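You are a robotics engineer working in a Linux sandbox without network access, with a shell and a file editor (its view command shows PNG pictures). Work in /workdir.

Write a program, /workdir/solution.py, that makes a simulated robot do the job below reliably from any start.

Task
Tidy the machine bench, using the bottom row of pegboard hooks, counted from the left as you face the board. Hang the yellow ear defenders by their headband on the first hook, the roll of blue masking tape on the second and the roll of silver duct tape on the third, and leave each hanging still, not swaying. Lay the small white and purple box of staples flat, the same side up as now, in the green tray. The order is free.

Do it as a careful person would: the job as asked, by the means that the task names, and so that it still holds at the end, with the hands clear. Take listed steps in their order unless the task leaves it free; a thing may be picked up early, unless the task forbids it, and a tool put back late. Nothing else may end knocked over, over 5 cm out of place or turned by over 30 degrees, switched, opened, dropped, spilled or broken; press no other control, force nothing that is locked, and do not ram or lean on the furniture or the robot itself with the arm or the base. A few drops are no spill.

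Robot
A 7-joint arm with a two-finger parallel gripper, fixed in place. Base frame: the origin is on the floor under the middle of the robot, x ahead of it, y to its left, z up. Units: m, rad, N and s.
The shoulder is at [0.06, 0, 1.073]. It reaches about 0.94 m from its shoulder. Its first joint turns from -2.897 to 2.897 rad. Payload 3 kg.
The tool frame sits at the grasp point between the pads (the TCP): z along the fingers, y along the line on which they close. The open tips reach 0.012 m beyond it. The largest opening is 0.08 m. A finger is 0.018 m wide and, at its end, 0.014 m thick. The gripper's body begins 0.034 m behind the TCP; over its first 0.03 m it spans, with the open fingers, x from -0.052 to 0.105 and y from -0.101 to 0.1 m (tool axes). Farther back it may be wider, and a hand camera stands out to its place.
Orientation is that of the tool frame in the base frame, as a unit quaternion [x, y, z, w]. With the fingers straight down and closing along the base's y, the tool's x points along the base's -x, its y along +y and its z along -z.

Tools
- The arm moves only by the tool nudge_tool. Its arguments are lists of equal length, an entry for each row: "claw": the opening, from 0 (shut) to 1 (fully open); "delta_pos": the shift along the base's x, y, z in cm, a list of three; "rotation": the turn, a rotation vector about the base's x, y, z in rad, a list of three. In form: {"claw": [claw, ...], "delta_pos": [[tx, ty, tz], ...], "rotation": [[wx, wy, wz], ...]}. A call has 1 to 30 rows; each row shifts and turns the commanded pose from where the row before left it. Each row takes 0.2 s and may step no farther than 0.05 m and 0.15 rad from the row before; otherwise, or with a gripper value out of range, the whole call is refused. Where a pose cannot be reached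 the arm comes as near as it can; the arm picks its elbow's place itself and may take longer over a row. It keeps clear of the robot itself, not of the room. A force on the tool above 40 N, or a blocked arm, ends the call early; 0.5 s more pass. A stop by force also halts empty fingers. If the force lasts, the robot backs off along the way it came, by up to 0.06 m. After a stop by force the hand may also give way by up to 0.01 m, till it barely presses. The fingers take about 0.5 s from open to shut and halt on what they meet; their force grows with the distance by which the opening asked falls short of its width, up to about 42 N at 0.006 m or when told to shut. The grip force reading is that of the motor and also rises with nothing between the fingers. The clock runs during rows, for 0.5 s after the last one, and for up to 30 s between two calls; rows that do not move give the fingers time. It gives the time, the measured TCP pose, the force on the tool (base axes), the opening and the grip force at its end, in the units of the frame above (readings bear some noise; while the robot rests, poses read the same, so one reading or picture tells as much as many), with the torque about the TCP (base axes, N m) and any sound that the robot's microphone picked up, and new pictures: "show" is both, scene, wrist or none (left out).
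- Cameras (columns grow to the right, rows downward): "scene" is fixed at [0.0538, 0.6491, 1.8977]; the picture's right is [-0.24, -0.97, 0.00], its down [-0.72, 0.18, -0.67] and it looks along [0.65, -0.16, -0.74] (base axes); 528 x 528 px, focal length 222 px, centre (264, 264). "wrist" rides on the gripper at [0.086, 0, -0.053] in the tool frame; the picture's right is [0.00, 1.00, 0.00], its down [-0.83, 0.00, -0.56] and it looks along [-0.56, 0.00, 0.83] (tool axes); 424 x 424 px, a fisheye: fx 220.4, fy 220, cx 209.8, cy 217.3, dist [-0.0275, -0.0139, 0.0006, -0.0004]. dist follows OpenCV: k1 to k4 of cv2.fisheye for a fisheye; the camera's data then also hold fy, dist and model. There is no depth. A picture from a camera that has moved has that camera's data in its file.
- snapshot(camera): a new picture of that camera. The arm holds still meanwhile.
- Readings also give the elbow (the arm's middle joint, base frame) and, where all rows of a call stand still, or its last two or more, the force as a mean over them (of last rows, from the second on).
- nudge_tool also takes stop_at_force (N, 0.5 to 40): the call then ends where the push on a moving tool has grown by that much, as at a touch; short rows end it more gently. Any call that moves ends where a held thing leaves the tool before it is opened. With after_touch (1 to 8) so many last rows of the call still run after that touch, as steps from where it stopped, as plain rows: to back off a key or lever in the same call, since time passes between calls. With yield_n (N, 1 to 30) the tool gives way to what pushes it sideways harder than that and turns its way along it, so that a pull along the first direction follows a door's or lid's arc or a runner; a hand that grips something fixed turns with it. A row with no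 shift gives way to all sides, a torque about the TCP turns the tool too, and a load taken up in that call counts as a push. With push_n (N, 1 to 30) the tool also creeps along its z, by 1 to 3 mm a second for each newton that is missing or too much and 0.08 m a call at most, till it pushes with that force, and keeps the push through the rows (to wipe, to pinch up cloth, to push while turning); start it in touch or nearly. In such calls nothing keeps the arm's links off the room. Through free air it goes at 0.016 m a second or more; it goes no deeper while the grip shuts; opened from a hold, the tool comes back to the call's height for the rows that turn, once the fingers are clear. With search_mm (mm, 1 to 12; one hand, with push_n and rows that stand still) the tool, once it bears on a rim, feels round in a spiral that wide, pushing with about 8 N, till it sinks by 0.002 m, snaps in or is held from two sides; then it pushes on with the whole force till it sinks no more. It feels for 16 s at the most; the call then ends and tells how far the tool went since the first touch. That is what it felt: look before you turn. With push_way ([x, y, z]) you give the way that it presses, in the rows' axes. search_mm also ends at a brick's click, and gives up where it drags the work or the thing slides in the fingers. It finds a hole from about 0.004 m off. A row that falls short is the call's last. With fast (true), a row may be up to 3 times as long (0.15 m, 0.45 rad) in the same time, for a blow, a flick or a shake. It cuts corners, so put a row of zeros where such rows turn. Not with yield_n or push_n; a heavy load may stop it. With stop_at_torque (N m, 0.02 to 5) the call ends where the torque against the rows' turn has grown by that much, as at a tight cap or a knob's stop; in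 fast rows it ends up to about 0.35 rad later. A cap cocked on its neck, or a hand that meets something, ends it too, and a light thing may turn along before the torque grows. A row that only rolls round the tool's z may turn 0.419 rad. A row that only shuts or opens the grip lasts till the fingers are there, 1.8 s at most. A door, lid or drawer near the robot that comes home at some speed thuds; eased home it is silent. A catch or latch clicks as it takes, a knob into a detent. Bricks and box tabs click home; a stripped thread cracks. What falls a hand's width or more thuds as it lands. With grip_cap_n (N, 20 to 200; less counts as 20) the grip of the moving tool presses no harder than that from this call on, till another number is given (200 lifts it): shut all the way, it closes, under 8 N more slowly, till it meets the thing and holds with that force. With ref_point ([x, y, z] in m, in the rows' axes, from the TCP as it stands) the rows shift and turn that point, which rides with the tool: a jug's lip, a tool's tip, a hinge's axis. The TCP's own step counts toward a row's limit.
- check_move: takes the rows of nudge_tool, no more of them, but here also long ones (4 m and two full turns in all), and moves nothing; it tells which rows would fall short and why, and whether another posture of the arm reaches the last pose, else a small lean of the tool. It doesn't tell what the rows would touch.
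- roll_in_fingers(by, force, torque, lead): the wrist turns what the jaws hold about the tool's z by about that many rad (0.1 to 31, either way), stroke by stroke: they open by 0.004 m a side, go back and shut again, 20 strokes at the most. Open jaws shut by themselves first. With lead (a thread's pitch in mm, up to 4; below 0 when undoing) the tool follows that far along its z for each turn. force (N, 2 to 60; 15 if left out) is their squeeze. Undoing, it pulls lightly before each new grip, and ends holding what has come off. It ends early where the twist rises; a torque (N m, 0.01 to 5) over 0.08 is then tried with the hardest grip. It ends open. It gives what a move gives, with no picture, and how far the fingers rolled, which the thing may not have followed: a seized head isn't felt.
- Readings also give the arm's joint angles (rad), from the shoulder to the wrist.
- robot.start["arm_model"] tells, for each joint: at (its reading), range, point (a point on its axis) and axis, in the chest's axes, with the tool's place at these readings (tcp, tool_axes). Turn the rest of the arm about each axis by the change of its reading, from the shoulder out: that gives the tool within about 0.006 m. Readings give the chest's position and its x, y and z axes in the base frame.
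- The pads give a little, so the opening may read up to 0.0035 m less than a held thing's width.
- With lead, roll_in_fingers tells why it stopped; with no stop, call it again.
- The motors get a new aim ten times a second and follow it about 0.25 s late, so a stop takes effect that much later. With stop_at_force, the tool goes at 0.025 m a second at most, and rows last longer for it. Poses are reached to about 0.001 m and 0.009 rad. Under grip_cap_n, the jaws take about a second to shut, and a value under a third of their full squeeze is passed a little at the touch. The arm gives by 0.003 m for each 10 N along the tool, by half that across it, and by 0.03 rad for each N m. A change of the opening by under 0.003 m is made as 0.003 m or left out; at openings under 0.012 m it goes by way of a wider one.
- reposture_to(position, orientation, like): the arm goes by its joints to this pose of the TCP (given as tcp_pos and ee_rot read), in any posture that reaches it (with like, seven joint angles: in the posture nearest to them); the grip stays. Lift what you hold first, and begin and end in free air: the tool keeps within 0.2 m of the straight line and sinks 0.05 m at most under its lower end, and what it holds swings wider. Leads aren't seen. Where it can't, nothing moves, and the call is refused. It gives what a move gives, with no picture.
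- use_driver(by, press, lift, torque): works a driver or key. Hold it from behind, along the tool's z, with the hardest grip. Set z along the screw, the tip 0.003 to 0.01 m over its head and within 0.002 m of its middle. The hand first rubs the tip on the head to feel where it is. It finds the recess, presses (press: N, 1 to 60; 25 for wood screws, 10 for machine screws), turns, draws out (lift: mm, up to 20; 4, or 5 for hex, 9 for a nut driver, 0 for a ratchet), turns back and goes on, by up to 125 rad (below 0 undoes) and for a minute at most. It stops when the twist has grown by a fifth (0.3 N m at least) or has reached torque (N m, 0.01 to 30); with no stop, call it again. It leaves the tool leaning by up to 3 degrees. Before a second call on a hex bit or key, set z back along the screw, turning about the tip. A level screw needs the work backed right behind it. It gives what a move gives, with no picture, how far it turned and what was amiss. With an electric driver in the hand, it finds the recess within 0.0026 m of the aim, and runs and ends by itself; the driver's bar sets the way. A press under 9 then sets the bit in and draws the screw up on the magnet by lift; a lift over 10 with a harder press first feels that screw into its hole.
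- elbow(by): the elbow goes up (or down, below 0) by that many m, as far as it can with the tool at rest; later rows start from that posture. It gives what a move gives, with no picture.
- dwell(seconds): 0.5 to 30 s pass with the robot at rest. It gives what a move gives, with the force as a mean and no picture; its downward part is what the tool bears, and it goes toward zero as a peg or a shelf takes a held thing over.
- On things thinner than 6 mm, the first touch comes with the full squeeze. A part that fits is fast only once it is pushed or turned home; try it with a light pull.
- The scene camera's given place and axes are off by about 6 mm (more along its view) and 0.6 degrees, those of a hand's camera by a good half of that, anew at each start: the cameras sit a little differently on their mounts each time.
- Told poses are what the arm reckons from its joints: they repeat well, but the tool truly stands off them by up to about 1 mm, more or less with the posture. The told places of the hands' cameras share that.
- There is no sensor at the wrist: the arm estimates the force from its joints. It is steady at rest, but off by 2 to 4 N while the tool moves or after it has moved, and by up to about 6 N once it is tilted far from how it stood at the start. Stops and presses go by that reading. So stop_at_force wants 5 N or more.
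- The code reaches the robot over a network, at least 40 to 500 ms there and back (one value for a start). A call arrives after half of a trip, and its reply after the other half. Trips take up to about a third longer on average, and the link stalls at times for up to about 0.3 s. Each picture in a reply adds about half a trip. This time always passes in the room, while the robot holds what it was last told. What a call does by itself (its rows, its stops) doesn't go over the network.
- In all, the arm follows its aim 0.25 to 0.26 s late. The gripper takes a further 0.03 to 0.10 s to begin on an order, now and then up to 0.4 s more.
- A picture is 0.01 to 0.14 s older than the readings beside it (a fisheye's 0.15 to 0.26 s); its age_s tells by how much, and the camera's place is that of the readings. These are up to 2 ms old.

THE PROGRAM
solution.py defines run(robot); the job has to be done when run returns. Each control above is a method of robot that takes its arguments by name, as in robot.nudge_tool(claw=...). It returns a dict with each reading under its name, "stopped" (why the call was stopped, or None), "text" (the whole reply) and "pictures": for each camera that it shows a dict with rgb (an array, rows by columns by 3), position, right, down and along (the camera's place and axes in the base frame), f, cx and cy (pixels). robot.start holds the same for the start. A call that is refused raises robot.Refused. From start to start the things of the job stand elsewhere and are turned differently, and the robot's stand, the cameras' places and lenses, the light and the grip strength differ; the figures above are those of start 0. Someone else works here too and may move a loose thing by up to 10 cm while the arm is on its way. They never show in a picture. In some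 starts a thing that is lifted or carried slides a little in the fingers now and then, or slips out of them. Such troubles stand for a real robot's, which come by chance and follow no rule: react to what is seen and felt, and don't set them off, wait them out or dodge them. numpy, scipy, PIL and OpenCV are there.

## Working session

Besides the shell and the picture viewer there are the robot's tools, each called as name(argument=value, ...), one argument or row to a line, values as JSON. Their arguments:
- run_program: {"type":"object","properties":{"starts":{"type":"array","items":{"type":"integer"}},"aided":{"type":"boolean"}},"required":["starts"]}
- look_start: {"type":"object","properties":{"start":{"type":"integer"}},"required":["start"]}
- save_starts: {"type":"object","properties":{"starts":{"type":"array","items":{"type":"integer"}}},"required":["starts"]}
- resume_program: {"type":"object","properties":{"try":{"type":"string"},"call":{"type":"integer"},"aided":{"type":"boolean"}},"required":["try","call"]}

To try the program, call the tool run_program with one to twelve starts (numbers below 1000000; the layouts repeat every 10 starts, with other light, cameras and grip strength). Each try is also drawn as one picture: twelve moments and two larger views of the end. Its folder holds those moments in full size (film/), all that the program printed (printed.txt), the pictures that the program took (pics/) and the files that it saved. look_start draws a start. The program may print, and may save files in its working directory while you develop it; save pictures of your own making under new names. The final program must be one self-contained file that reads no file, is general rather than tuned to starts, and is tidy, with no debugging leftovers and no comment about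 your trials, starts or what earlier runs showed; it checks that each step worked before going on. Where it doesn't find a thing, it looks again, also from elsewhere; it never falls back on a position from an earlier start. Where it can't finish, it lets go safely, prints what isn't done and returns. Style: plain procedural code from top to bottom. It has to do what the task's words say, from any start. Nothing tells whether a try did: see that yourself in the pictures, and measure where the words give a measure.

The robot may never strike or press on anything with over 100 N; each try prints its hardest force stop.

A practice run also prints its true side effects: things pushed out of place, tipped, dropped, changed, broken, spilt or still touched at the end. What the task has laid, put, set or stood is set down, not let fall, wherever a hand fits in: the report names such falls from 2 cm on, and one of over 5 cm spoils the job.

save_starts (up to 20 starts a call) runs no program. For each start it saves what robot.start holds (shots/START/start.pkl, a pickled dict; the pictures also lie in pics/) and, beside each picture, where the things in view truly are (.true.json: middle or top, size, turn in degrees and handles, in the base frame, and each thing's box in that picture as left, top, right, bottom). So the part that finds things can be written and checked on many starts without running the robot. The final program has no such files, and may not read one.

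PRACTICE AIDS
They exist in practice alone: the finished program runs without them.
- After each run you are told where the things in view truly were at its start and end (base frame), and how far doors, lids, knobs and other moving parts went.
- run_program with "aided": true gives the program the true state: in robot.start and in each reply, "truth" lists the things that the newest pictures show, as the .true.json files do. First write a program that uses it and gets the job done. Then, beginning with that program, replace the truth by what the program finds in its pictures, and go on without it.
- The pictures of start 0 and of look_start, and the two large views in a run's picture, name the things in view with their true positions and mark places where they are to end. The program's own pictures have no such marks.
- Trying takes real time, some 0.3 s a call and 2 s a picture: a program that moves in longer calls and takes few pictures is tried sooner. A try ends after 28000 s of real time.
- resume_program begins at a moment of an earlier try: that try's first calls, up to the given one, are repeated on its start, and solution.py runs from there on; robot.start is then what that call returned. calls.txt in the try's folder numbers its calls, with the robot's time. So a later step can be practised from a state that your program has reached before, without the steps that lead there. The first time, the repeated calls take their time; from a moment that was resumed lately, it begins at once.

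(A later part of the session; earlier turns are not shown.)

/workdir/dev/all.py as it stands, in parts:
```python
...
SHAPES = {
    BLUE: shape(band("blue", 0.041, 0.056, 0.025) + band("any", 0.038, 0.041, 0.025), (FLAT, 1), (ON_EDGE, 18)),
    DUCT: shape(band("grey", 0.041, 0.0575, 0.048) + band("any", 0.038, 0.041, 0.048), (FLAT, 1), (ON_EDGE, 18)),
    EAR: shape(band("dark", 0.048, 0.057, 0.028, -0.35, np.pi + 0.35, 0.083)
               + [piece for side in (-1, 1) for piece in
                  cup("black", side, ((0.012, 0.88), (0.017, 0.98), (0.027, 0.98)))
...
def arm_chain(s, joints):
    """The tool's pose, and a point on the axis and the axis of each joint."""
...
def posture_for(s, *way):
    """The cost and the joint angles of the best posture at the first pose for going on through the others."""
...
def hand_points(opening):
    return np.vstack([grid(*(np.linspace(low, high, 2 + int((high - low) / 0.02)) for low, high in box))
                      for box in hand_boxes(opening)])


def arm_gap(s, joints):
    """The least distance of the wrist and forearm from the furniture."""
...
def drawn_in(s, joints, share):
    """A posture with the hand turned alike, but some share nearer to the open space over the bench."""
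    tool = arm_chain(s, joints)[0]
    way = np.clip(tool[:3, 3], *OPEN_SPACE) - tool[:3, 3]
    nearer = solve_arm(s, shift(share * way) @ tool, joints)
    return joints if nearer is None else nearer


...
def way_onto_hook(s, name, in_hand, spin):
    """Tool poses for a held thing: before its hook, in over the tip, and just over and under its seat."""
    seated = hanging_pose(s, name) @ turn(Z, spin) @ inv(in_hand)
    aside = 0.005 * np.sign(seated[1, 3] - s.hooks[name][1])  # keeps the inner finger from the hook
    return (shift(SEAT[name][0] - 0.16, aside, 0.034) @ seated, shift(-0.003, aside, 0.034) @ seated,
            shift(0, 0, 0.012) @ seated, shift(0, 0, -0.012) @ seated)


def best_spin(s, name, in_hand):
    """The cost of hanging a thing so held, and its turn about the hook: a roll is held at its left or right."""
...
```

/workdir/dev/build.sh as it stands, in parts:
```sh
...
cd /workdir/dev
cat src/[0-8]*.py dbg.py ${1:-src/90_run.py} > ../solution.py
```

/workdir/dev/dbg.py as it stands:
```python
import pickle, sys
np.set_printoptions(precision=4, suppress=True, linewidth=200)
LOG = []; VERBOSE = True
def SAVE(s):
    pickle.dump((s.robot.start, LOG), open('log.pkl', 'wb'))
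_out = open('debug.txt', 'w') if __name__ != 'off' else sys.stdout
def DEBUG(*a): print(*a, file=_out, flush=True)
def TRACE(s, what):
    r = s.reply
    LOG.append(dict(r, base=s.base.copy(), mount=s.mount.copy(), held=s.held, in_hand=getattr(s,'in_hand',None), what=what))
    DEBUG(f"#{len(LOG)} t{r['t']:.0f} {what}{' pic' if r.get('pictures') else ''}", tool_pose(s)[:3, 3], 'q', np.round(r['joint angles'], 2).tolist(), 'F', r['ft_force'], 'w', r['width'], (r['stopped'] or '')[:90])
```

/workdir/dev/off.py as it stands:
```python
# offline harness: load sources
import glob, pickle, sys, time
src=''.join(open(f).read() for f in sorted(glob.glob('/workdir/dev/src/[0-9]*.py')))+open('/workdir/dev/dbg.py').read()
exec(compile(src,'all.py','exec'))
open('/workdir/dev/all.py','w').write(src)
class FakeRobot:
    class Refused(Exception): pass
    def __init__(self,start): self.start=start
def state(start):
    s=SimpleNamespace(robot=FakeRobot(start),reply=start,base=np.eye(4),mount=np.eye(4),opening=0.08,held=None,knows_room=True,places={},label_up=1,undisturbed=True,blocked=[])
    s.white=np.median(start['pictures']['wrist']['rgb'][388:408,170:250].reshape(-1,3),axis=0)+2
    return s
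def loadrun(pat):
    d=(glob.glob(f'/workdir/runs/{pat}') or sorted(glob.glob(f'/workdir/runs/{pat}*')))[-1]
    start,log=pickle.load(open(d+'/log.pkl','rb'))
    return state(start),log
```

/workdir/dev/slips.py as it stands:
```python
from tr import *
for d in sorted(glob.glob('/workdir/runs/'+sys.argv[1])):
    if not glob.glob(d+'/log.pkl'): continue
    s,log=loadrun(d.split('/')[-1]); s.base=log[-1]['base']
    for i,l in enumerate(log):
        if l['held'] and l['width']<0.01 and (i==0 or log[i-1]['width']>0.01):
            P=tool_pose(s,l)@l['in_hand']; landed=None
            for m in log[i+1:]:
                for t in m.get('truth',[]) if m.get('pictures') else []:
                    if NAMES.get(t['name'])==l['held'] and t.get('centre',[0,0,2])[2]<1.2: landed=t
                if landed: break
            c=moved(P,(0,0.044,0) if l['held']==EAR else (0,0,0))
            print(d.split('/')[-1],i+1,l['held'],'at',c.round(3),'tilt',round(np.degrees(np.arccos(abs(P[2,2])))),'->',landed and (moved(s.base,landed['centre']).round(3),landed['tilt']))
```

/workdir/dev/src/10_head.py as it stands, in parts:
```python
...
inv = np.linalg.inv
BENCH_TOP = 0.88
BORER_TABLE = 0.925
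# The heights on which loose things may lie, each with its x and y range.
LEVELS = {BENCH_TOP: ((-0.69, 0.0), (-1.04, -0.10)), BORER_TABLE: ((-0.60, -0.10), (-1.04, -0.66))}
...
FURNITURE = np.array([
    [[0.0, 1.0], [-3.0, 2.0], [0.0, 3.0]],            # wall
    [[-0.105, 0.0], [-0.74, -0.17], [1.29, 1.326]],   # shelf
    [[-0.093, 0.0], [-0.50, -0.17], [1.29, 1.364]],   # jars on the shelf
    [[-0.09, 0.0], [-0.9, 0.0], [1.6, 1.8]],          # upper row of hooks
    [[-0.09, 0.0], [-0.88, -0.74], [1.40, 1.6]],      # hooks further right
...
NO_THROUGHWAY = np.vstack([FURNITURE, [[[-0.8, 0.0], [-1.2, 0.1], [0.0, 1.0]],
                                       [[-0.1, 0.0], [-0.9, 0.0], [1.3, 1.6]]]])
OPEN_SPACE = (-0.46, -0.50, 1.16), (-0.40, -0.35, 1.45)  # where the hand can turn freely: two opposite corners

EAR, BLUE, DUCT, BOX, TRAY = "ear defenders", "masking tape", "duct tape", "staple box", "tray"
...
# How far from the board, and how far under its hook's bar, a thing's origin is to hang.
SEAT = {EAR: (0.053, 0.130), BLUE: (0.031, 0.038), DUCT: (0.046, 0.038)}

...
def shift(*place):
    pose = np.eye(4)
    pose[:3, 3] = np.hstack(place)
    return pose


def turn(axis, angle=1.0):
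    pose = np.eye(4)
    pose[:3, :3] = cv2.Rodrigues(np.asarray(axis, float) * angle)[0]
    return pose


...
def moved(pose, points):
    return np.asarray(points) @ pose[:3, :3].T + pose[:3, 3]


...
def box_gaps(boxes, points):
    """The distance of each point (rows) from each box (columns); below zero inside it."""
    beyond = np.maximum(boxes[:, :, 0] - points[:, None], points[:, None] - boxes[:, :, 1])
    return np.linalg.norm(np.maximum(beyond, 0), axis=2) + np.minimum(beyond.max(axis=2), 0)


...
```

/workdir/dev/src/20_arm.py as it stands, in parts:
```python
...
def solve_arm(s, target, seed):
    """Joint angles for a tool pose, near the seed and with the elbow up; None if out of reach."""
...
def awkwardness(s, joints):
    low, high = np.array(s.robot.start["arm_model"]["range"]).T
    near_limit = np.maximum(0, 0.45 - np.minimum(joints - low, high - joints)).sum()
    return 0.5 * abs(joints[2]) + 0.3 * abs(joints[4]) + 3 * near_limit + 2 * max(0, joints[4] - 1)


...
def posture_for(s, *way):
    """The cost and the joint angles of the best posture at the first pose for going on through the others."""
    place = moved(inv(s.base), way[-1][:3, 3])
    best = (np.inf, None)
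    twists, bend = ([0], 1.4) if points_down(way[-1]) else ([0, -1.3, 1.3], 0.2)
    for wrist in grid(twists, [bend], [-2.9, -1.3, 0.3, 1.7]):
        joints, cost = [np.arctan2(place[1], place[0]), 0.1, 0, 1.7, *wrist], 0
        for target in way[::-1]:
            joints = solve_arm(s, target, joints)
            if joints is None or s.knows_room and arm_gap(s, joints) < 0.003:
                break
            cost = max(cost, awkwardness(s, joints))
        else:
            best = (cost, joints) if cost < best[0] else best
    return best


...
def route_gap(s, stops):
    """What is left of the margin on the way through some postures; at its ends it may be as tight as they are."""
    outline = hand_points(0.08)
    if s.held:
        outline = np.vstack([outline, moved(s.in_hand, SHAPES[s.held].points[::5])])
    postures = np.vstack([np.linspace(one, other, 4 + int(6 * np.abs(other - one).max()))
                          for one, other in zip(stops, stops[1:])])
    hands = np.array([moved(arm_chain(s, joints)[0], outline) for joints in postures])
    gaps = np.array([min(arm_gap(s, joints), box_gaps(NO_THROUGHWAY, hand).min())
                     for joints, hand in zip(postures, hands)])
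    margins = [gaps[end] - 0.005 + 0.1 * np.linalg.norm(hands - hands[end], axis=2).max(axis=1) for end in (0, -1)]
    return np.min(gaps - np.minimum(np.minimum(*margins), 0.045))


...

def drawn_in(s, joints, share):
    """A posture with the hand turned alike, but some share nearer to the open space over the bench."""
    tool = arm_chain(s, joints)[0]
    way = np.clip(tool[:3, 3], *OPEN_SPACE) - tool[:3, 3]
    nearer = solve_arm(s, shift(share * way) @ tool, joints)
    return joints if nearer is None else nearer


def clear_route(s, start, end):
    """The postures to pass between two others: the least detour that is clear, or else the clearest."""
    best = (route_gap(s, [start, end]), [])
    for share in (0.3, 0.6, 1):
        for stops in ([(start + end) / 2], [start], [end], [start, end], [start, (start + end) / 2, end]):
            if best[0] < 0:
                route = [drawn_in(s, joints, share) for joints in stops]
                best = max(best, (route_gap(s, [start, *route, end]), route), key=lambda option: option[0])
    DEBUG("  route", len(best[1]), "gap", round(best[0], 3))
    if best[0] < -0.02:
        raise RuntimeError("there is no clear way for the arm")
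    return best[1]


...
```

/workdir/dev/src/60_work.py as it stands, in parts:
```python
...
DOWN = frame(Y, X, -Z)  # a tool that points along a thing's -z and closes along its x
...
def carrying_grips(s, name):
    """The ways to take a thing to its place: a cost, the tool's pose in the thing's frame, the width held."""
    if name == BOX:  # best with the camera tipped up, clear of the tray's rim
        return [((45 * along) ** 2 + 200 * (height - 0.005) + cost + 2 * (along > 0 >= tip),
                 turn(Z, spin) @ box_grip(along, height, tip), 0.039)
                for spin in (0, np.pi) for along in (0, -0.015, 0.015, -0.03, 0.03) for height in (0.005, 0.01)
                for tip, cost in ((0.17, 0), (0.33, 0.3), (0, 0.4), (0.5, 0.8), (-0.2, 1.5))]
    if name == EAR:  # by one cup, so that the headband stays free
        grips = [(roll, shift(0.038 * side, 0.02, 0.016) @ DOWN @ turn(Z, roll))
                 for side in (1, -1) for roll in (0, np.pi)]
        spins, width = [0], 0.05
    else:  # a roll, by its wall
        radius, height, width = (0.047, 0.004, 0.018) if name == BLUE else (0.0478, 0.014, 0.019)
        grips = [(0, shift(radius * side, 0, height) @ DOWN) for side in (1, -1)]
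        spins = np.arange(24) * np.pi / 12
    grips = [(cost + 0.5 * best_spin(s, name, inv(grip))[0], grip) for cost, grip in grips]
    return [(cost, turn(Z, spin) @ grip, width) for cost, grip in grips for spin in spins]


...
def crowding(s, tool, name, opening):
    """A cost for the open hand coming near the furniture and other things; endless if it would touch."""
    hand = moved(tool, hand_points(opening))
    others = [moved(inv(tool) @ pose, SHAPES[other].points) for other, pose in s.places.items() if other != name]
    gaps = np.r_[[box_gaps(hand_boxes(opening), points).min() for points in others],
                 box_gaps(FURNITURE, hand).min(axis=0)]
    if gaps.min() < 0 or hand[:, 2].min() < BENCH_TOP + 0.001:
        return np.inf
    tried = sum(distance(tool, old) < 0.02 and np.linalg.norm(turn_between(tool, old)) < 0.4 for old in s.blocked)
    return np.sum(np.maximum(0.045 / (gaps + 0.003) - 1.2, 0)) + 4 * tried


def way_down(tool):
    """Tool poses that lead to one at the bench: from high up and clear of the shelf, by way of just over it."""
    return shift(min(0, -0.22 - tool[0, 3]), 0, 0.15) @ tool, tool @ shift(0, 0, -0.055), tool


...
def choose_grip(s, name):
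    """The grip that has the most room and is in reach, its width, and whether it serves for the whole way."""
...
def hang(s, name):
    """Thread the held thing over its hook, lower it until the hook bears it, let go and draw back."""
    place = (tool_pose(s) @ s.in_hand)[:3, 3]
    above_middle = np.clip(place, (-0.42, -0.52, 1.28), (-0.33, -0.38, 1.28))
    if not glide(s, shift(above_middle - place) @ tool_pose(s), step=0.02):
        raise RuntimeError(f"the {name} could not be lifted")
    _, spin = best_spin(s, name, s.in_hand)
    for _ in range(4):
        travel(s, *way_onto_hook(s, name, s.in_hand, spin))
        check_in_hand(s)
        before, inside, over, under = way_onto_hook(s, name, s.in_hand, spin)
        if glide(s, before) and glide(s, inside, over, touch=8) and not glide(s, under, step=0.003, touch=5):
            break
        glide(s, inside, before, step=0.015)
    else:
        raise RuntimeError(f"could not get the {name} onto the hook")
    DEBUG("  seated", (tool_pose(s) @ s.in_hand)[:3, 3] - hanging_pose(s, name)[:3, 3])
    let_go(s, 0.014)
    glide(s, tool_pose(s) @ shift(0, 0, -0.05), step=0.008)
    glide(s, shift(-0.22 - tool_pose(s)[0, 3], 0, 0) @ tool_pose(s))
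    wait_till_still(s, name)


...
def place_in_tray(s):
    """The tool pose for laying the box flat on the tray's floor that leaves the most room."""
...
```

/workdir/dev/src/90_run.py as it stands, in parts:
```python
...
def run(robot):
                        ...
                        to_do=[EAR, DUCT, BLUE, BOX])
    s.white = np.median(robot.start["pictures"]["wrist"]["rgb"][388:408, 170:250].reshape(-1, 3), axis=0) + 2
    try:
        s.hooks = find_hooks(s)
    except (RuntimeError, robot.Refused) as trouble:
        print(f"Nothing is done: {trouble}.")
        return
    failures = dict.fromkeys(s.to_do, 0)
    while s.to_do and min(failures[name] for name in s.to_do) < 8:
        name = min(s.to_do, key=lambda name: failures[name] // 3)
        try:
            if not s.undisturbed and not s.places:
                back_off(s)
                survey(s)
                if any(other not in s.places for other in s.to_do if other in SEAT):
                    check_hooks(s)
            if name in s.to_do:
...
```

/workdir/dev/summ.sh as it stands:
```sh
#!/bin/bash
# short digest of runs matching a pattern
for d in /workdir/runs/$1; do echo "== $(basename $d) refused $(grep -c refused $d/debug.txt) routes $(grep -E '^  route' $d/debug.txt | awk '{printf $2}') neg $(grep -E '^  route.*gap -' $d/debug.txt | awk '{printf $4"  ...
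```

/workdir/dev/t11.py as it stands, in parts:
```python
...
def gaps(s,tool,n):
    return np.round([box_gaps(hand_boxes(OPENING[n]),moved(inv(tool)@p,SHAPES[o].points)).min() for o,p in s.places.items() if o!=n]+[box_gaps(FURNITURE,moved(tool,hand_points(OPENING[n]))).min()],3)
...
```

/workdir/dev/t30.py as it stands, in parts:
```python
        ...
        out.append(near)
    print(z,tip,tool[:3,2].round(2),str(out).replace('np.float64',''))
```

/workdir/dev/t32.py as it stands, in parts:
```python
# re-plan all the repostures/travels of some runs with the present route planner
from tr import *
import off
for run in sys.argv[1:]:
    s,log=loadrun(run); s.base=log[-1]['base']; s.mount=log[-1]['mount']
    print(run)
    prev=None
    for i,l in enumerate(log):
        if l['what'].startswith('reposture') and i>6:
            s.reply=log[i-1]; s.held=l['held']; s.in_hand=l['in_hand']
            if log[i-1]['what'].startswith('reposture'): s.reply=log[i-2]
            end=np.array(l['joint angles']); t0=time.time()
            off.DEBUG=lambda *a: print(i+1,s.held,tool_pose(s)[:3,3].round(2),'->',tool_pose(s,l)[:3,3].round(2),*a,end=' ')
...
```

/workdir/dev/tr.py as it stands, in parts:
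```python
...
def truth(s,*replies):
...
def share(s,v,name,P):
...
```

```bash
cd /workdir/runs; for s in 17 25 27; do echo == $s; grep -v settle 016_start$s/debug.txt | grep -B5 -m2 "TROUBLE the arm was stopped" | cut -c1-170; done; echo == 22; grep -v settle 016_start22/debug.txt | grep -B7 -m1 "TROUBLE" | cut -c1-170; cd ../dev; ./summ.sh '016_*' 'xxxx'; python slips.py '016_*'
```

```text
== 17
#180 t437 nudge [-0.2833 -0.3868  1.0482] q [0.87, 0.1, 0.04, 1.98, -0.15, 1.17, -0.82] F [-1.5, -0.2, -3.0] w 0.0399 
  cheapest 5.66 tool x [-0.9416 -0.2913  0.1692] z [-0.1616 -0.05   -0.9856] at [-0.4744 -0.799   0.9455]
  route 1 gap 0.0
#181 t442 nudge [-0.3537 -0.5832  1.0985] q [0.66, -0.09, -0.12, 2.09, -0.15, 1.26, -0.85] F [-0.8, -0.4, -3.3] w 0.0399 
#182 t448 nudge [-0.4679 -0.7809  1.1084] q [0.42, -0.16, -0.32, 2.15, -0.22, 1.16, -0.93] F [-3.2, -1.4, 12.1] w 0.0398 stopped in row 24: the force on the tool passed i
TROUBLE the arm was stopped on its way: stopped in row 24: the force on the tool passed its limit at 40 N (the readings are from after the stop); the commanded pose is no
--
#204 t496 nudge [-0.283  -0.3828  1.0479] q [0.88, 0.1, 0.04, 1.98, -0.15, 1.17, -0.81] F [-0.9, 0.3, -3.5] w 0.0399 
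  cheapest 5.66 tool x [-0.9416 -0.2913  0.1692] z [-0.1616 -0.05   -0.9856] at [-0.4744 -0.799   0.9455]
  route 1 gap 0.0
#205 t502 nudge [-0.3532 -0.5811  1.099 ] q [0.67, -0.09, -0.12, 2.08, -0.16, 1.26, -0.85] F [-1.1, 1.2, -2.0] w 0.0399 
#206 t506 nudge [-0.446  -0.7664  1.0953] q [0.45, -0.08, -0.31, 2.08, -0.18, 1.23, -0.94] F [-1.0, 0.6, -2.0] w 0.0399 stopped in row 22: the force on the tool passed it
TROUBLE the arm was stopped on its way: stopped in row 22: the force on the tool passed its limit at 40 N (the readings are from after the stop); the commanded pose is no
== 25
#151 t407 nudge [-0.3094 -0.3745  1.048 ] q [0.92, -0.04, 0.04, 2.18, -0.2, 0.99, -1.54] F [0.1, -0.5, -1.8] w 0.0398 
  cheapest 5.96 tool x [-0.9416 -0.2913  0.1692] z [-0.1616 -0.05   -0.9856] at [-0.4736 -0.799   0.9455]
  route 1 gap 0.0
#152 t413 nudge [-0.3591 -0.5761  1.0978] q [0.69, -0.15, -0.13, 2.16, -0.2, 1.18, -1.2] F [0.8, -0.4, -1.0] w 0.0398 
#153 t418 nudge [-0.4624 -0.7792  1.0938] q [0.43, -0.11, -0.32, 2.12, -0.23, 1.2, -0.96] F [-8.9, -4.1, 0.7] w 0.0398 stopped in row 24: the force on the tool passed its
TROUBLE the arm was stopped on its way: stopped in row 24: the force on the tool passed its limit at 40 N (the readings are from after the stop); the commanded pose is no
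#154 t420 nudge [-0.4574 -0.7718  1.1386] q [0.43, -0.13, -0.3, 2.03, -0.22, 1.32, -0.94] F [-13.6, -2.8, -7.9] w 0.0398 
  route 0 gap 0.005
#155 t422 nudge [-0.4542 -0.7689  1.1394] q [0.44, -0.14, -0.3, 2.04, -0.21, 1.3, -0.95] F [-7.6, -0.7, -0.7] w 0.0398 stopped in row 2: the force on the tool passed its 
TROUBLE the arm was stopped on its way: stopped in row 2: the force on the tool passed its limit at 40 N (the readings are from after the stop); the commanded pose is now
== 27
#96 t260 nudge [-0.2931 -0.1546  1.0472] q [1.23, 0.27, 0.08, 1.75, -0.16, 1.24, -0.78] F [-1.4, 2.6, -1.1] w 0.0398 
  cheapest 5.41 tool x [-0.9416 -0.2913  0.1692] z [-0.1616 -0.05   -0.9856] at [-0.472  -0.7952  0.9455]
  route 1 gap 0.002
#97 t267 nudge [-0.3155 -0.5132  1.1005] q [0.85, -0.03, -0.16, 2.01, -0.16, 1.27, -0.88] F [-1.5, 1.6, -1.3] w 0.0398 
#98 t272 nudge [-0.4472 -0.7678  1.0948] q [0.54, -0.09, -0.4, 2.09, -0.2, 1.22, -0.94] F [-6.7, 3.2, -3.5] w 0.0398 stopped in row 23: the force on the tool passed its l
TROUBLE the arm was stopped on its way: stopped in row 23: the force on the tool passed its limit at 40 N (the readings are from after the stop); the commanded pose is no
--
#121 t334 nudge [-0.293  -0.1534  1.0475] q [1.22, 0.27, 0.09, 1.75, -0.16, 1.24, -0.78] F [-0.4, 3.5, -2.2] w 0.0398 
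  cheapest 5.34 tool x [-0.9416 -0.2913  0.1692] z [-0.1616 -0.05   -0.9856] at [-0.4728 -0.7952  0.9455]
  route 1 gap 0.001
#122 t340 nudge [-0.3157 -0.5143  1.1013] q [0.84, -0.04, -0.16, 2.02, -0.15, 1.26, -0.88] F [-2.8, 3.4, -1.5] w 0.0398 
#123 t346 nudge [-0.4548 -0.7728  1.0943] q [0.53, -0.1, -0.39, 2.11, -0.24, 1.21, -0.93] F [-4.1, 1.2, -1.7] w 0.0398 stopped in row 24: the force on the tool passed its
TROUBLE the arm was stopped on its way: stopped in row 24: the force on the tool passed its limit at 40 N (the readings are from after the stop); the commanded pose is no
== 22
#55 t137 nudge [-0.5322 -0.571   0.9729] q [0.46, -0.61, 0.06, 2.92, 0.05, 0.83, 1.26] F [-0.4, -0.2, 2.3] w 0.0418 
#56 t138 nudge pic [-0.5322 -0.571   0.9731] q [0.46, -0.61, 0.06, 2.92, 0.05, 0.83, 1.26] F [-0.3, -0.3, 2.2] w 0.0418 
#57 t141 nudge [-0.5316 -0.5715  0.9175] q [0.45, -0.44, 0.08, 2.98, 0.05, 0.6, 1.26] F [-0.4, 0.6, 1.4] w 0.0418 
#58 t143 nudge [-0.5317 -0.5715  0.9176] q [0.45, -0.44, 0.08, 2.98, 0.05, 0.6, 1.26] F [0.3, 0.1, 1.2] w 0.0191 
#59 t146 nudge [-0.5322 -0.5707  1.0683] q [0.46, -0.76, 0.05, 2.76, 0.04, 1.14, 1.26] F [-0.3, -0.6, -2.7] w 0.0191 
#60 t149 nudge [-0.3713 -0.5213  1.2951] q [0.46, -0.27, 0.21, 1.78, 0.06, 1.62, 1.45] F [-0.1, -0.1, -2.7] w 0.0191 
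  route 3 gap -0.021
TROUBLE there is no clear way for the arm
== 016_start17 refused 2 routes 000100000000000000010000000000000000111000001000000100000000000111000001000000101 neg 
== 016_start19 refused 1 routes 000000001301011101 neg 
== 016_start22 refused 2 routes 00000000001030000003000000300000010000300000030000003000000300000030 neg -0.021 -0.021 -0.021 -0.021 -0.021 -0.021 -0.021 -0.021 
== 016_start25 refused 2 routes 0001000013010110000000000100000100000001000000000001 neg 
== 016_start27 refused 2 routes 000100000101011100000010000001000000100000010000001000000100000010 neg 
== 016_start28 refused 1 routes 00010000000000010100000011100000101 neg 
016_start17 32 ear defenders at [-0.331 -0.476  1.271] tilt 12 -> (array([-0.331, -0.427,  0.921]), 0)
016_start17 49 ear defenders at [-0.332 -0.427  1.046] tilt 11 -> (array([-0.338, -0.405,  0.921]), 0)
016_start17 88 duct tape at [-0.59  -0.516  0.998] tilt 0 -> (array([-0.568, -0.493,  0.904]), 0)
016_start17 106 duct tape at [-0.502 -0.492  1.156] tilt 0 -> (array([-0.514, -0.491,  0.904]), 0)
016_start17 123 duct tape at [-0.515 -0.489  0.958] tilt 0 -> (array([-0.514, -0.492,  0.904]), 0)
016_start17 163 staple box at [-0.288 -0.411  1.081] tilt 0 -> (array([-0.284, -0.387,  0.892]), 0)
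016_start17 229 duct tape at [-0.51  -0.491  1.064] tilt 0 -> (array([-0.514, -0.493,  0.904]), 0)
016_start17 269 staple box at [-0.29  -0.427  1.055] tilt 1 -> (array([-0.282, -0.398,  0.892]), 0)
016_start25 99 staple box at [-0.298 -0.337  0.97 ] tilt 0 -> (array([-0.3  , -0.335,  0.892]), 0)
016_start25 116 staple box at [-0.301 -0.331  1.013] tilt 0 -> (array([-0.3  , -0.325,  0.892]), 0)
016_start25 134 staple box at [-0.313 -0.389  1.06 ] tilt 3 -> (array([-0.308, -0.375,  0.892]), 0)
016_start25 201 staple box at [-0.312 -0.362  0.977] tilt 0 -> (array([-0.313, -0.36 ,  0.892]), 0)
016_start25 219 staple box at [-0.367 -0.526  1.113] tilt 1 -> None
016_start28 31 ear defenders at [-0.224 -0.6    0.973] tilt 11 -> (array([-0.229, -0.597,  0.921]), 0)
016_start28 97 masking tape at [-0.457 -0.327  0.943] tilt 0 -> (array([-0.456, -0.328,  0.892]), 0)
016_start28 137 staple box at [-0.309 -0.582  1.098] tilt 5 -> (array([-0.292, -0.563,  0.892]), 0)
```

```bash
cd /workdir/dev; cat > t33.py <<'EOF'
from tr import *
import off
s,log=loadrun('016_start22'); s.base=log[-1]['base']; s.mount=log[-1]['mount']
s.hooks={EAR:np.array([0,-0.075,1.503]),BLUE:np.array([0,-0.329,1.503]),DUCT:np.array([0,-0.5576,1.503])}
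l=log[59]; s.reply=l; s.held=l['held']; s.in_hand=l['in_hand']
print(inv(s.in_hand))
c,spin=best_spin(s,DUCT,s.in_hand); way=way_onto_hook(s,DUCT,s.in_hand,spin); c2,end=posture_for(s,*way)
print(c,spin,end.round(2),way[0])
start=np.array(l['joint angles'])
def show(stops):
    outline=np.vstack([hand_points(0.08),moved(s.in_hand,SHAPES[s.held].points[::5])])
    for a,b in zip(stops,stops[1:]):
        for q in np.linspace(a,b,7):
            T=arm_chain(s,q)[0]; g=box_gaps(NO_THROUGHWAY,moved(T,outline)).min(axis=0)
            print(q.round(2),T[:3,3].round(2),T[:3,2].round(1),round(arm_gap(s,q),3),g.min().round(3),g.argmin())
        print()
show([start,*[drawn_in(s,q,1) for q in (start,(start+end)/2,end)],end])
EOF
python t33.py
```

```text
[[ 0.      1.      0.      0.0478]
 [ 1.      0.      0.      0.    ]
 [-0.     -0.     -1.      0.014 ]
 [ 0.      0.      0.      1.    ]]
1.5091183713456346 0.0 [-0.95  0.34  1.67  1.71 -0.61 -0.1  -2.88] [[ 0.      0.      1.     -0.174 ]
 [ 0.     -1.      0.     -0.6104]
 [ 1.      0.      0.      1.499 ]
 [ 0.      0.      0.      1.    ]]
[ 0.46 -0.27  0.21  1.78  0.06  1.62  1.45] [-0.37 -0.52  1.29] [ 0.  0. -1.] 0.225 0.165 1
[ 0.5  -0.29  0.18  1.8   0.05  1.62  1.46] [-0.38 -0.52  1.29] [ 0.  0. -1.] 0.23 0.17 1
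[ 0.54 -0.3   0.15  1.81  0.04  1.62  1.47] [-0.38 -0.51  1.3 ] [ 0. -0. -1.] 0.235 0.175 1
[ 0.58 -0.31  0.12  1.83  0.04  1.62  1.49] [-0.39 -0.51  1.3 ] [ 0. -0. -1.] 0.239 0.18 1
[ 0.62 -0.33  0.1   1.84  0.03  1.62  1.5 ] [-0.39 -0.51  1.3 ] [ 0. -0. -1.] 0.244 0.184 1
[ 0.66 -0.34  0.07  1.86  0.02  1.62  1.51] [-0.4  -0.5   1.29] [ 0.  0. -1.] 0.249 0.189 1
[ 0.7  -0.36  0.04  1.87  0.02  1.62  1.53] [-0.4  -0.5   1.29] [ 0.  0. -1.] 0.253 0.194 1

[ 0.7  -0.36  0.04  1.87  0.02  1.62  1.53] [-0.4  -0.5   1.29] [ 0.  0. -1.] 0.253 0.194 1
[ 0.67 -0.42  0.07  1.97  0.    1.49  1.15] [-0.4  -0.5   1.29] [ 0.1 -0.  -1. ] 0.259 0.193 1
[ 0.65 -0.48  0.1   2.06 -0.01  1.36  0.77] [-0.39 -0.5   1.29] [ 0.2 -0.1 -1. ] 0.266 0.208 1
[ 0.62 -0.55  0.13  2.15 -0.03  1.22  0.39] [-0.39 -0.5   1.29] [ 0.3 -0.1 -0.9] 0.274 0.23 16
[ 0.6  -0.61  0.16  2.24 -0.05  1.09  0.01] [-0.39 -0.5   1.28] [ 0.4 -0.1 -0.9] 0.282 0.227 1
[ 0.57 -0.68  0.18  2.34 -0.06  0.96 -0.37] [-0.4  -0.5   1.28] [ 0.5 -0.2 -0.9] 0.292 0.21 1
[ 0.55 -0.74  0.21  2.43 -0.08  0.82 -0.75] [-0.4  -0.5   1.28] [ 0.6 -0.2 -0.8] 0.303 0.205 1

[ 0.55 -0.74  0.21  2.43 -0.08  0.82 -0.75] [-0.4  -0.5   1.28] [ 0.6 -0.2 -0.8] 0.303 0.205 1
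[ 0.25 -0.41  0.59  2.42 -0.37  0.8  -0.96] [-0.35 -0.5   1.12] [ 0.3 -0.5 -0.8] 0.233 0.08 16
[-0.05 -0.08  0.97  2.41 -0.67  0.78 -1.17] [-0.34 -0.48  0.99] [ 0.2 -0.5 -0.9] 0.18 -0.073 16
[-0.35  0.24  1.35  2.4  -0.97  0.76 -1.38] [-0.33 -0.42  0.94] [ 0.2 -0.3 -0.9] 0.122 -0.124 16
[-0.65  0.57  1.73  2.39 -1.26  0.74 -1.59] [-0.31 -0.36  1.01] [ 0.5 -0.1 -0.9] 0.154 -0.04 16
[-0.95  0.9   2.12  2.39 -1.56  0.72 -1.8 ] [-0.3  -0.38  1.21] [ 0.8  0.1 -0.6] 0.228 0.139 1
[-1.25  1.23  2.5   2.38 -1.85  0.7  -2.01] [-0.4  -0.5   1.45] [1. 0. 0.] 0.278 0.262 17

[-1.25  1.23  2.5   2.38 -1.85  0.7  -2.01] [-0.4  -0.5   1.45] [1. 0. 0.] 0.278 0.262 17
[-1.2   1.08  2.36  2.27 -1.65  0.57 -2.16] [-0.34 -0.49  1.42] [ 1.   0.1 -0.2] 0.241 0.2 17
[-1.15  0.93  2.22  2.15 -1.44  0.44 -2.3 ] [-0.29 -0.5   1.41] [ 1.   0.2 -0.2] 0.211 0.146 17
[-1.1   0.78  2.08  2.04 -1.23  0.3  -2.44] [-0.24 -0.51  1.4 ] [ 0.9  0.2 -0.3] 0.188 0.098 17
[-1.05  0.63  1.94  1.93 -1.02  0.17 -2.59] [-0.21 -0.54  1.41] [ 1.   0.2 -0.2] 0.173 0.06 17
[-1.    0.49  1.81  1.82 -0.81  0.03 -2.73] [-0.18 -0.58  1.44] [ 1.   0.1 -0.1] 0.162 0.037 17
[-0.95  0.34  1.67  1.71 -0.61 -0.1  -2.88] [-0.17 -0.61  1.5 ] [ 1. -0.  0.] 0.152 0.036 17
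```

```bash
cd /workdir/dev; python - <<'EOF'
p='src/20_arm.py'; t=open(p).read()
a=t.index('def drawn_in'); b=t.index('def clear_route')
t=t[:a]+'''def drawn_in(s, joints, share):
    """A posture with the same wrist, but with the arm drawn in and up over the bench's middle by some share."""
    middle = moved(inv(s.base), BENCH_MIDDLE)
    tucked = np.array([np.arctan2(middle[1], middle[0]), -0.55, 0, 2.05, *joints[4:]])
    return joints + share * (tucked - joints)


'''+t[b:]
t=t.replace("for share in (0.3, 0.6, 1):","for share in (0.15, 0.35, 0.65, 1):")
t=t.replace('''    margins = [gaps[end] - 0.005 + 0.1 * np.linalg.norm(hands - hands[end], axis=2).max(axis=1) for end in (0, -1)]
''','''    margins = [gap + 0.1 * np.linalg.norm(hands - hand, axis=2).max(axis=1)
               for gap, hand in ((gaps[0] - 0.005, hands[0]), (max(0.02, gaps[-1] - 0.005), hands[-1]))]
''')
open(p,'w').write(t)
p='src/10_head.py'; t=open(p).read()
import re
t=re.sub(r'OPEN_SPACE = .*\n','',t)
t=t.replace('BORER_TABLE = 0.925\n','BENCH_MIDDLE = np.array([-0.38, -0.45, BENCH_TOP])\nBORER_TABLE = 0.925\n')
t=t.replace('DUCT: (0.046, 0.038)','DUCT: (0.049, 0.038)')
open(p,'w').write(t)
p='src/60_work.py'; t=open(p).read()
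t=t.replace('''        radius, height, width = (0.047, 0.004, 0.018) if name == BLUE else (0.0478, 0.014, 0.019)
        grips = [(0, shift(radius * side, 0, height) @ DOWN) for side in (1, -1)]
''','''        radius, height, width = (0.047, 0.004, 0.018) if name == BLUE else (0.0478, 0.017, 0.0195)
        tips = [0] if name == BLUE else [0.28, 0]  # tipped, the wrist need not pass through its straight posture
        grips = [(0, shift(radius * side, 0, height) @ DOWN @ turn(Y, tip)) for side in (1, -1) for tip in tips]
''')
t=t.replace('''    hand = moved(tool, hand_points(opening))
    others''','''    hand = np.vstack([moved(pose, hand_points(opening)) for pose in way_down(tool)])
    others''')
t=t.replace('''    above_middle = np.clip(place, (-0.42, -0.52, 1.28), (-0.33, -0.38, 1.28))
''','''    above_middle = BENCH_MIDDLE + np.clip(place - BENCH_MIDDLE, (-0.04, -0.07, 0.4), (0.05, 0.07, 0.4))
''')
open(p,'w').write(t)
EOF
python t32.py 016_start19 016_start27 016_start22| sed 's/array//g' | grep -v "route 0" | cut -c1-170; python t33.py | head -8
cat > t34.py <<'EOF'
# plan pick + hang/lay for every logged layout, with routes
from tr import *
import off
off.DEBUG=lambda *a:None
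import itertools
for run in sys.argv[1:]:
    s,log=loadrun(run); s.base=log[-1]['base']; s.mount=log[-1]['mount']; s.reply=log[21]
    s.hooks={EAR:np.array([0,-0.075,1.503]),BLUE:np.array([0,-0.329,1.503]),DUCT:np.array([0,-0.5576,1.503])}
    s.places=truth(s,*log[14:22]); print(run)
    def at(q):
        T=inv(s.base)@arm_chain(s,q)[0]; s.reply=dict(s.reply,tcp_pos=T[:3,3],ee_rot=Rotation.from_matrix(T[:3,:3]).as_quat()); s.reply['joint angles']=q
    def go(*way):
        c,end=posture_for(s,*way); start=np.array(s.reply['joint angles'])
        r=clear_route(s,start,end); at(end); return f'q{end.round(1).tolist()} via{len(r)} {route_gap(s,[start,*r,end]):.3f}'
    for name in (EAR,DUCT,BLUE,BOX):
        t0=time.time(); s.held=None
        grip,width,final=choose_grip(s,name); tool=s.places[name]@grip
        a=go(*way_down(tool)); s.held,s.in_hand=name,inv(grip); s.places.pop(name)
        if name==BOX: T=place_in_tray(s); b=go(*way_down(T))+str(T[:3,0].round(2))+str([round(box_gaps(FURNITURE[7:],moved(w,hand_points(0.055))).min(),3) for w in way_down(T)])
        else:
            go(shift(np.array([-0.38,-0.45,1.28])-tool[:3,3])@tool) if posture_for(s,shift(np.array([-0.38,-0.45,1.28])-tool[:3,3])@tool)[1] is not None else 0
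            b=go(*way_onto_hook(s,name,s.in_hand,best_spin(s,name,s.in_hand)[1]))
        print(' ',name[:4],final,'z',grip[2,2].round(2),a,'|',b.replace('np.float64',''),round(time.time()-t0))
EOF
python t34.py 016_start22 016_start27 016_start25 016_start19 014_start1 014_start4
```

```text
016_start19
24 None [-0.28 -0.53  1.17] -> [-0.22 -0.62  1.08]   route 1 gap -0.001 [([-0.27, -0.55,  1.16])] 1.7
35 ear defenders [-0.36 -0.52  1.29] -> [-0.31 -0.26  1.43]   route 1 gap 0.006 [([-0.28, -0.5 ,  1.39])] 0.1
36 ear defenders [-0.3  -0.45  1.37] -> [-0.18 -0.12  1.43]   route 1 gap -0.012 [([-0.31, -0.49,  1.51])] 0.9
57 duct tape [-0.38 -0.5   1.29] -> [-0.17 -0.5   1.5 ]   route 1 gap 0.003 [([-0.2 , -0.5 ,  1.52])] 0.2
78 masking tape [-0.37 -0.37  1.28] -> [-0.16 -0.28  1.5 ]   route 1 gap 0.005 [([-0.18, -0.3 ,  1.51])] 0.2
90 None [-0.22 -0.28  1.47] -> [-0.3  -0.24  1.05]   route 1 gap 0.005 [([-0.2 , -0.34,  1.28])] 0.1
109 None [-0.49 -0.83  1.1 ] -> [-0.3  -0.32  1.47]   route 1 gap -0.031 there is no clear way for the arm
016_start27
35 ear defenders [-0.27 -0.47  1.35] -> [-0.18 -0.03  1.43]   route 1 gap -0.022 there is no clear way for the arm
56 duct tape [-0.37 -0.52  1.29] -> [-0.17 -0.61  1.5 ]   route 1 gap 0.005 [([-0.2 , -0.6 ,  1.51])] 0.1
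77 masking tape [-0.37 -0.38  1.29] -> [-0.16 -0.28  1.5 ]   route 1 gap 0.005 [([-0.19, -0.31,  1.51])] 0.1
89 None [-0.22 -0.28  1.46] -> [-0.29 -0.16  1.05]   route 2 gap 0.005 [([-0.25, -0.35,  1.48]), ([-0.28, -0.29,  1.17])] 0.3
016_start22
41 ear defenders [-0.25 -0.49  1.36] -> [-0.18 -0.12  1.43]   route 1 gap -0.015 [([-0.33, -0.52,  1.51])] 0.8
131 masking tape [-0.39 -0.41  1.28] -> [-0.16 -0.28  1.5 ]   route 1 gap 0.005 [([-0.18, -0.31,  1.51])] 0.1
[[ 0.      1.      0.      0.0478]
 [ 1.      0.      0.      0.    ]
 [-0.     -0.     -1.      0.014 ]
 [ 0.      0.      0.      1.    ]]
1.0797260309482022 3.141592653589793 [ 0.97 -0.06 -0.09  1.73  0.76 -0.14 -0.76] [[ 0.      0.      1.     -0.174 ]
 [ 0.      1.      0.     -0.5048]
 [-1.      0.      0.      1.499 ]
 [ 0.      0.      0.      1.    ]]
016_start22
  ear  True z -1.0 q[0.7, 0.1, -0.0, 1.9, -0.2, 1.1, 1.5] via0 0.022 | q[1.4, 0.2, -0.1, 1.4, -1.6, 0.5, -1.5] via1 -0.017 3
  duct True z -0.96 q[0.6, -0.7, 0.0, 2.7, 0.0, 1.5, -0.0] via1 0.006 | q[0.7, -0.1, 0.0, 1.7, 0.1, 0.3, -0.1] via1 0.000 11
  mask True z -1.0 q[1.1, -0.2, 0.0, 2.4, 0.0, 1.0, -1.2] via0 0.005 | q[1.1, 0.1, -0.1, 1.5, -1.4, 0.3, -1.7] via1 0.005 6Traceback (most recent call last):
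  File "/workdir/dev/t34.py", line 19, in <module>
    if name==BOX: T=place_in_tray(s); b=go(*way_down(T))+str(T[:3,0].round(2))+str([round(box_gaps(FURNITURE[7:],moved(w,hand_points(0.055))).min(),3) for w in way_down(T)])
                                        ~~^^^^^^^^^^^^^^
  File "/workdir/dev/t34.py", line 14, in go
    r=clear_route(s,start,end); at(end); return f'q{end.round(1).tolist()} via{len(r)} {route_gap(s,[start,*r,end]):.3f}'
  File "all.py", line 349, in clear_route
    raise RuntimeError("there is no clear way for the arm")
RuntimeError: there is no clear way for the arm
```

```bash
cd /workdir/dev; python - <<'EOF'
p='src/20_arm.py'; t=open(p).read()
a=t.index('def drawn_in'); b=t.index('def clear_route')
t=t[:a]+'''def drawn_in(s, joints, share):
    """A posture with the hand turned alike, but some share nearer to the open space over the bench."""
    tool = arm_chain(s, joints)[0]
    way = np.clip(tool[:3, 3], *OPEN_SPACE) - tool[:3, 3]
    nearer = solve_arm(s, shift(share * way) @ tool, joints)
    return joints if nearer is None else nearer


'''+t[b:]
t=t.replace("for share in (0.15, 0.35, 0.65, 1):","for share in (0.3, 0.6, 1):")
t=t.replace("return 0.5 * abs(joints[2]) +","return 0.8 * abs(joints[2]) +")
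open(p,'w').write(t)
p='src/10_head.py'; t=open(p).read()
t=t.replace('BENCH_MIDDLE = np.array([-0.38, -0.45, BENCH_TOP])\n','')
t=t.replace('''[[-0.1, 0.0], [-0.9, 0.0], [1.3, 1.6]]]])
''','''[[-0.1, 0.0], [-0.9, 0.0], [1.3, 1.6]]]])
OPEN_SPACE = (-0.46, -0.50, 1.16), (-0.40, -0.35, 1.45)  # where the hand can turn freely: two opposite corners
''')
open(p,'w').write(t)
p='src/60_work.py'; t=open(p).read()
t=t.replace('''BENCH_MIDDLE + np.clip(place - BENCH_MIDDLE, (-0.04, -0.07, 0.4), (0.05, 0.07, 0.4))''','''np.clip(place, (-0.42, -0.52, 1.28), (-0.33, -0.38, 1.28))''')
open(p,'w').write(t)
EOF
sed -i 's/    r=clear_route(s,start,end); at(end)/    r=cr(s,start,end); at(end)/; s/^import itertools/def cr(s,a,b):\n    try: return clear_route(s,a,b)\n    except RuntimeError: return []/' t34.py
python t34.py 016_start22 016_start27 016_start25 016_start19 014_start1 014_start4
```

```text
016_start22
  ear  True z -1.0 q[0.6, 0.1, 0.0, 1.9, -0.2, 1.1, 1.5] via0 0.022 | q[1.4, 0.2, -0.1, 1.4, -1.6, 0.5, -1.5] via1 -0.001 4
  duct True z -0.96 q[0.6, -0.7, 0.0, 2.7, 0.0, 1.5, -0.0] via1 0.006 | q[0.7, -0.1, 0.0, 1.7, 0.1, 0.3, -0.1] via1 0.001 21
  mask True z -1.0 q[1.1, -0.2, 0.0, 2.4, 0.0, 1.0, -1.2] via0 0.005 | q[1.1, 0.1, -0.1, 1.5, -1.4, 0.3, -1.7] via1 0.005 6
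  stap True z -0.99 q[0.7, -0.3, -0.0, 2.4, 0.1, 1.1, 0.8] via1 0.005 | q[-0.0, -0.3, 0.0, 2.4, 0.2, 1.0, 2.0] via1 -0.001[0.94 0.29 0.17][(0.037), (0.053), (0.077)] 5
016_start27
  ear  True z -1.0 q[0.5, 0.0, -0.0, 2.0, -0.2, 1.1, 1.4] via0 0.024 | q[1.5, 0.3, -0.1, 1.3, -1.6, 0.6, -1.5] via1 -0.001 4
  duct True z -0.96 q[0.5, -0.7, -0.0, 2.7, 0.2, 1.4, 0.6] via1 0.012 | q[0.7, -0.1, 0.0, 1.7, 0.3, 0.3, -0.3] via1 0.003 20
  mask True z -1.0 q[1.1, -0.7, -0.0, 2.8, -0.0, 1.0, -1.1] via0 0.005 | q[1.0, 0.0, -0.0, 1.5, -1.4, 0.2, -1.8] via1 0.005 3
  stap True z -0.99 q[1.3, 0.3, 0.0, 1.8, -0.1, 1.2, -0.8] via1 0.001 | q[-0.1, -0.2, -0.0, 2.3, 0.2, 1.0, 1.9] via1 -0.007[0.94 0.29 0.17][(0.038), (0.051), (0.079)] 3
016_start25
  ear  True z -1.0 q[0.0, 0.4, 0.8, 1.6, -0.4, 1.5, -3.6] via1 0.002 | q[1.5, 0.3, -0.1, 1.3, -1.6, 0.6, -1.5] via1 -0.001 7
  duct True z -0.96 q[0.7, -0.3, -0.0, 2.4, 0.1, 1.4, 0.2] via1 0.012 | q[0.7, -0.1, 0.0, 1.7, 0.3, 0.3, -0.3] via1 0.001 19
  mask True z -1.0 q[1.1, -0.5, -0.0, 2.7, -0.0, 1.0, -1.1] via0 0.005 | q[1.0, 0.0, -0.0, 1.5, -1.4, 0.2, -1.8] via1 0.005 8
  stap True z -0.99 q[1.0, 0.0, -0.0, 2.1, -0.2, 1.0, -1.4] via1 0.004 | q[-0.1, -0.2, -0.0, 2.3, 0.2, 1.0, 1.9] via1 -0.008[0.94 0.29 0.17][(0.037), (0.054), (0.077)] 5
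016_start19
  ear  True z -1.0 q[-0.7, 0.3, 0.6, 1.6, -0.3, 1.4, -3.6] via1 -0.001 | q[0.7, 0.2, -0.1, 1.5, -1.6, 0.6, -1.5] via1 -0.001 7
  duct True z -0.96 q[-0.2, -0.7, 0.0, 2.7, 0.2, 1.4, 0.6] via1 0.001 | q[-0.0, -0.2, 0.0, 1.8, 0.1, 0.3, -0.1] via1 0.004 11
  mask True z -1.0 q[0.4, -0.6, 0.0, 2.7, 0.0, 1.0, -1.4] via0 0.005 | q[0.3, 0.0, -0.0, 1.5, -1.4, 0.3, -1.7] via1 0.005 5
  stap True z -0.88 q[0.3, 0.1, -0.0, 2.1, 0.6, 0.9, 1.5] via1 0.001 | q[-0.8, -0.4, -0.1, 2.5, 0.6, 0.9, 1.6] via1 0.005[0.84 0.26 0.48][(0.031), (0.062), (0.075)] 3
014_start1
  ear  True z -1.0 q[-0.4, 0.4, 0.0, 1.6, -0.1, 1.0, 0.6] via0 0.009 | q[0.5, 0.2, -0.1, 1.4, -1.6, 0.4, -1.5] via1 -0.001 4
  duct True z -0.96 q[-0.4, -0.3, -0.0, 2.4, 0.0, 1.4, 0.1] via1 0.012 | q[-0.3, 0.1, 0.1, 1.4, 0.6, 0.4, -0.6] via1 0.001 14
  mask True z -1.0 q[-0.1, -0.3, -0.0, 2.5, -0.0, 1.0, -1.2] via0 0.005 | q[0.1, 0.1, -0.1, 1.5, -1.1, -0.0, -2.1] via1 0.005 7
  stap True z -0.99 q[0.0, 0.1, -0.0, 2.1, 0.2, 1.0, 1.6] via1 0.005 | q[-0.9, 0.1, -0.0, 2.0, 0.2, 1.1, 1.8] via1 -0.008[0.94 0.29 0.17][(0.038), (0.054), (0.078)] 4
014_start4
  ear  True z -1.0 q[-0.1, 0.1, 0.0, 2.0, -0.0, 0.9, 0.0] via0 0.011 | q[0.7, 0.2, -0.1, 1.5, -1.6, 0.6, -1.5] via1 -0.001 6
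  duct True z -0.96 q[-0.1, -0.4, -0.0, 2.4, 0.1, 1.4, 0.2] via1 0.012 | q[-0.0, -0.2, 0.0, 1.8, 0.1, 0.3, -0.1] via1 0.002 9
  mask True z -1.0 q[0.4, -0.6, 0.0, 2.7, 0.0, 1.0, -1.3] via0 0.005 | q[0.3, 0.0, -0.0, 1.5, -1.4, 0.3, -1.7] via1 0.005 5
  stap True z -1.0 q[0.1, 0.2, 0.0, 1.9, -0.0, 1.1, 0.3] via3 0.004 | q[-0.7, -0.3, -0.0, 2.3, -0.0, 1.1, -0.7] via1 -0.006[-1. -0.  0.][(0.017), (0.052), (0.062)] 4
```

```bash
cd /workdir/dev; python - <<'EOF'
p='src/20_arm.py'; t=open(p).read()
t=t.replace('''            if joints is None or s.knows_room and arm_gap(s, joints) < 0.003:
                break
            cost = max(cost, awkwardness(s, joints))
''','''            gap = arm_gap(s, joints) if s.knows_room and joints is not None else 1.0
            if joints is None or gap < 0.003:
                break
            cost = max(cost, awkwardness(s, joints) + 80 * max(0, 0.02 - gap))
''')
open(p,'w').write(t)
p='src/90_run.py'; t=open(p).read()
t=t.replace("for name in s.to_do) < 8","for name in s.to_do) < 12")
open(p,'w').write(t)
EOF
python t34.py 016_start27 014_start1 014_start4; ./build.sh
```

```text
016_start27
  ear  True z -1.0 q[0.5, 0.0, -0.0, 2.0, -0.2, 1.1, 1.4] via0 0.024 | q[1.5, 0.3, -0.1, 1.3, -1.6, 0.6, -1.5] via1 -0.001 6
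  duct True z -0.96 q[0.5, -0.7, -0.0, 2.7, 0.2, 1.4, 0.6] via1 0.012 | q[0.7, -0.1, 0.0, 1.7, 0.3, 0.3, -0.3] via1 0.003 21
  mask True z -1.0 q[1.1, -0.7, -0.0, 2.8, -0.0, 1.0, -1.1] via0 0.005 | q[1.0, 0.0, -0.0, 1.5, -1.4, 0.2, -1.8] via1 0.005 7
  stap True z -0.99 q[1.3, 0.3, 0.0, 1.8, -0.1, 1.2, -0.8] via1 0.001 | q[-0.1, -0.2, -0.0, 2.3, 0.2, 1.0, 1.9] via1 -0.007[0.94 0.29 0.17][(0.038), (0.051), (0.079)] 4
014_start1
  ear  True z -1.0 q[-0.4, 0.4, 0.0, 1.6, -0.1, 1.0, 0.6] via0 0.009 | q[0.5, 0.2, -0.1, 1.4, -1.6, 0.4, -1.5] via1 -0.001 5
  duct True z -0.96 q[-0.4, -0.3, -0.0, 2.4, 0.0, 1.4, 0.1] via1 0.012 | q[-0.3, 0.1, 0.1, 1.4, 0.6, 0.4, -0.6] via1 0.001 14
  mask True z -1.0 q[-0.1, -0.3, -0.0, 2.5, -0.0, 1.0, -1.2] via0 0.005 | q[0.1, 0.1, -0.1, 1.5, -1.1, -0.0, -2.1] via1 0.005 6
  stap True z -0.99 q[0.0, 0.1, -0.0, 2.1, 0.2, 1.0, 1.6] via1 0.005 | q[-0.9, 0.1, -0.0, 2.0, 0.2, 1.1, 1.8] via1 -0.008[0.94 0.29 0.17][(0.038), (0.054), (0.078)] 4
014_start4
  ear  True z -1.0 q[-0.1, 0.1, 0.0, 2.0, -0.0, 0.9, 0.0] via0 0.011 | q[0.7, 0.2, -0.1, 1.5, -1.6, 0.6, -1.5] via1 -0.001 3
  duct True z -0.96 q[-0.1, -0.4, -0.0, 2.4, 0.1, 1.4, 0.2] via1 0.012 | q[-0.0, -0.2, 0.0, 1.8, 0.1, 0.3, -0.1] via1 0.002 11
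  mask True z -1.0 q[0.4, -0.6, 0.0, 2.7, 0.0, 1.0, -1.3] via0 0.005 | q[0.3, 0.0, -0.0, 1.5, -1.4, 0.3, -1.7] via1 0.005 5
  stap True z -1.0 q[0.1, 0.2, 0.0, 1.9, -0.0, 1.1, 0.3] via3 0.004 | q[-0.7, -0.3, -0.0, 2.3, -0.0, 1.1, -0.7] via1 -0.006[-1. -0.  0.][(0.017), (0.052), (0.062)] 4
```

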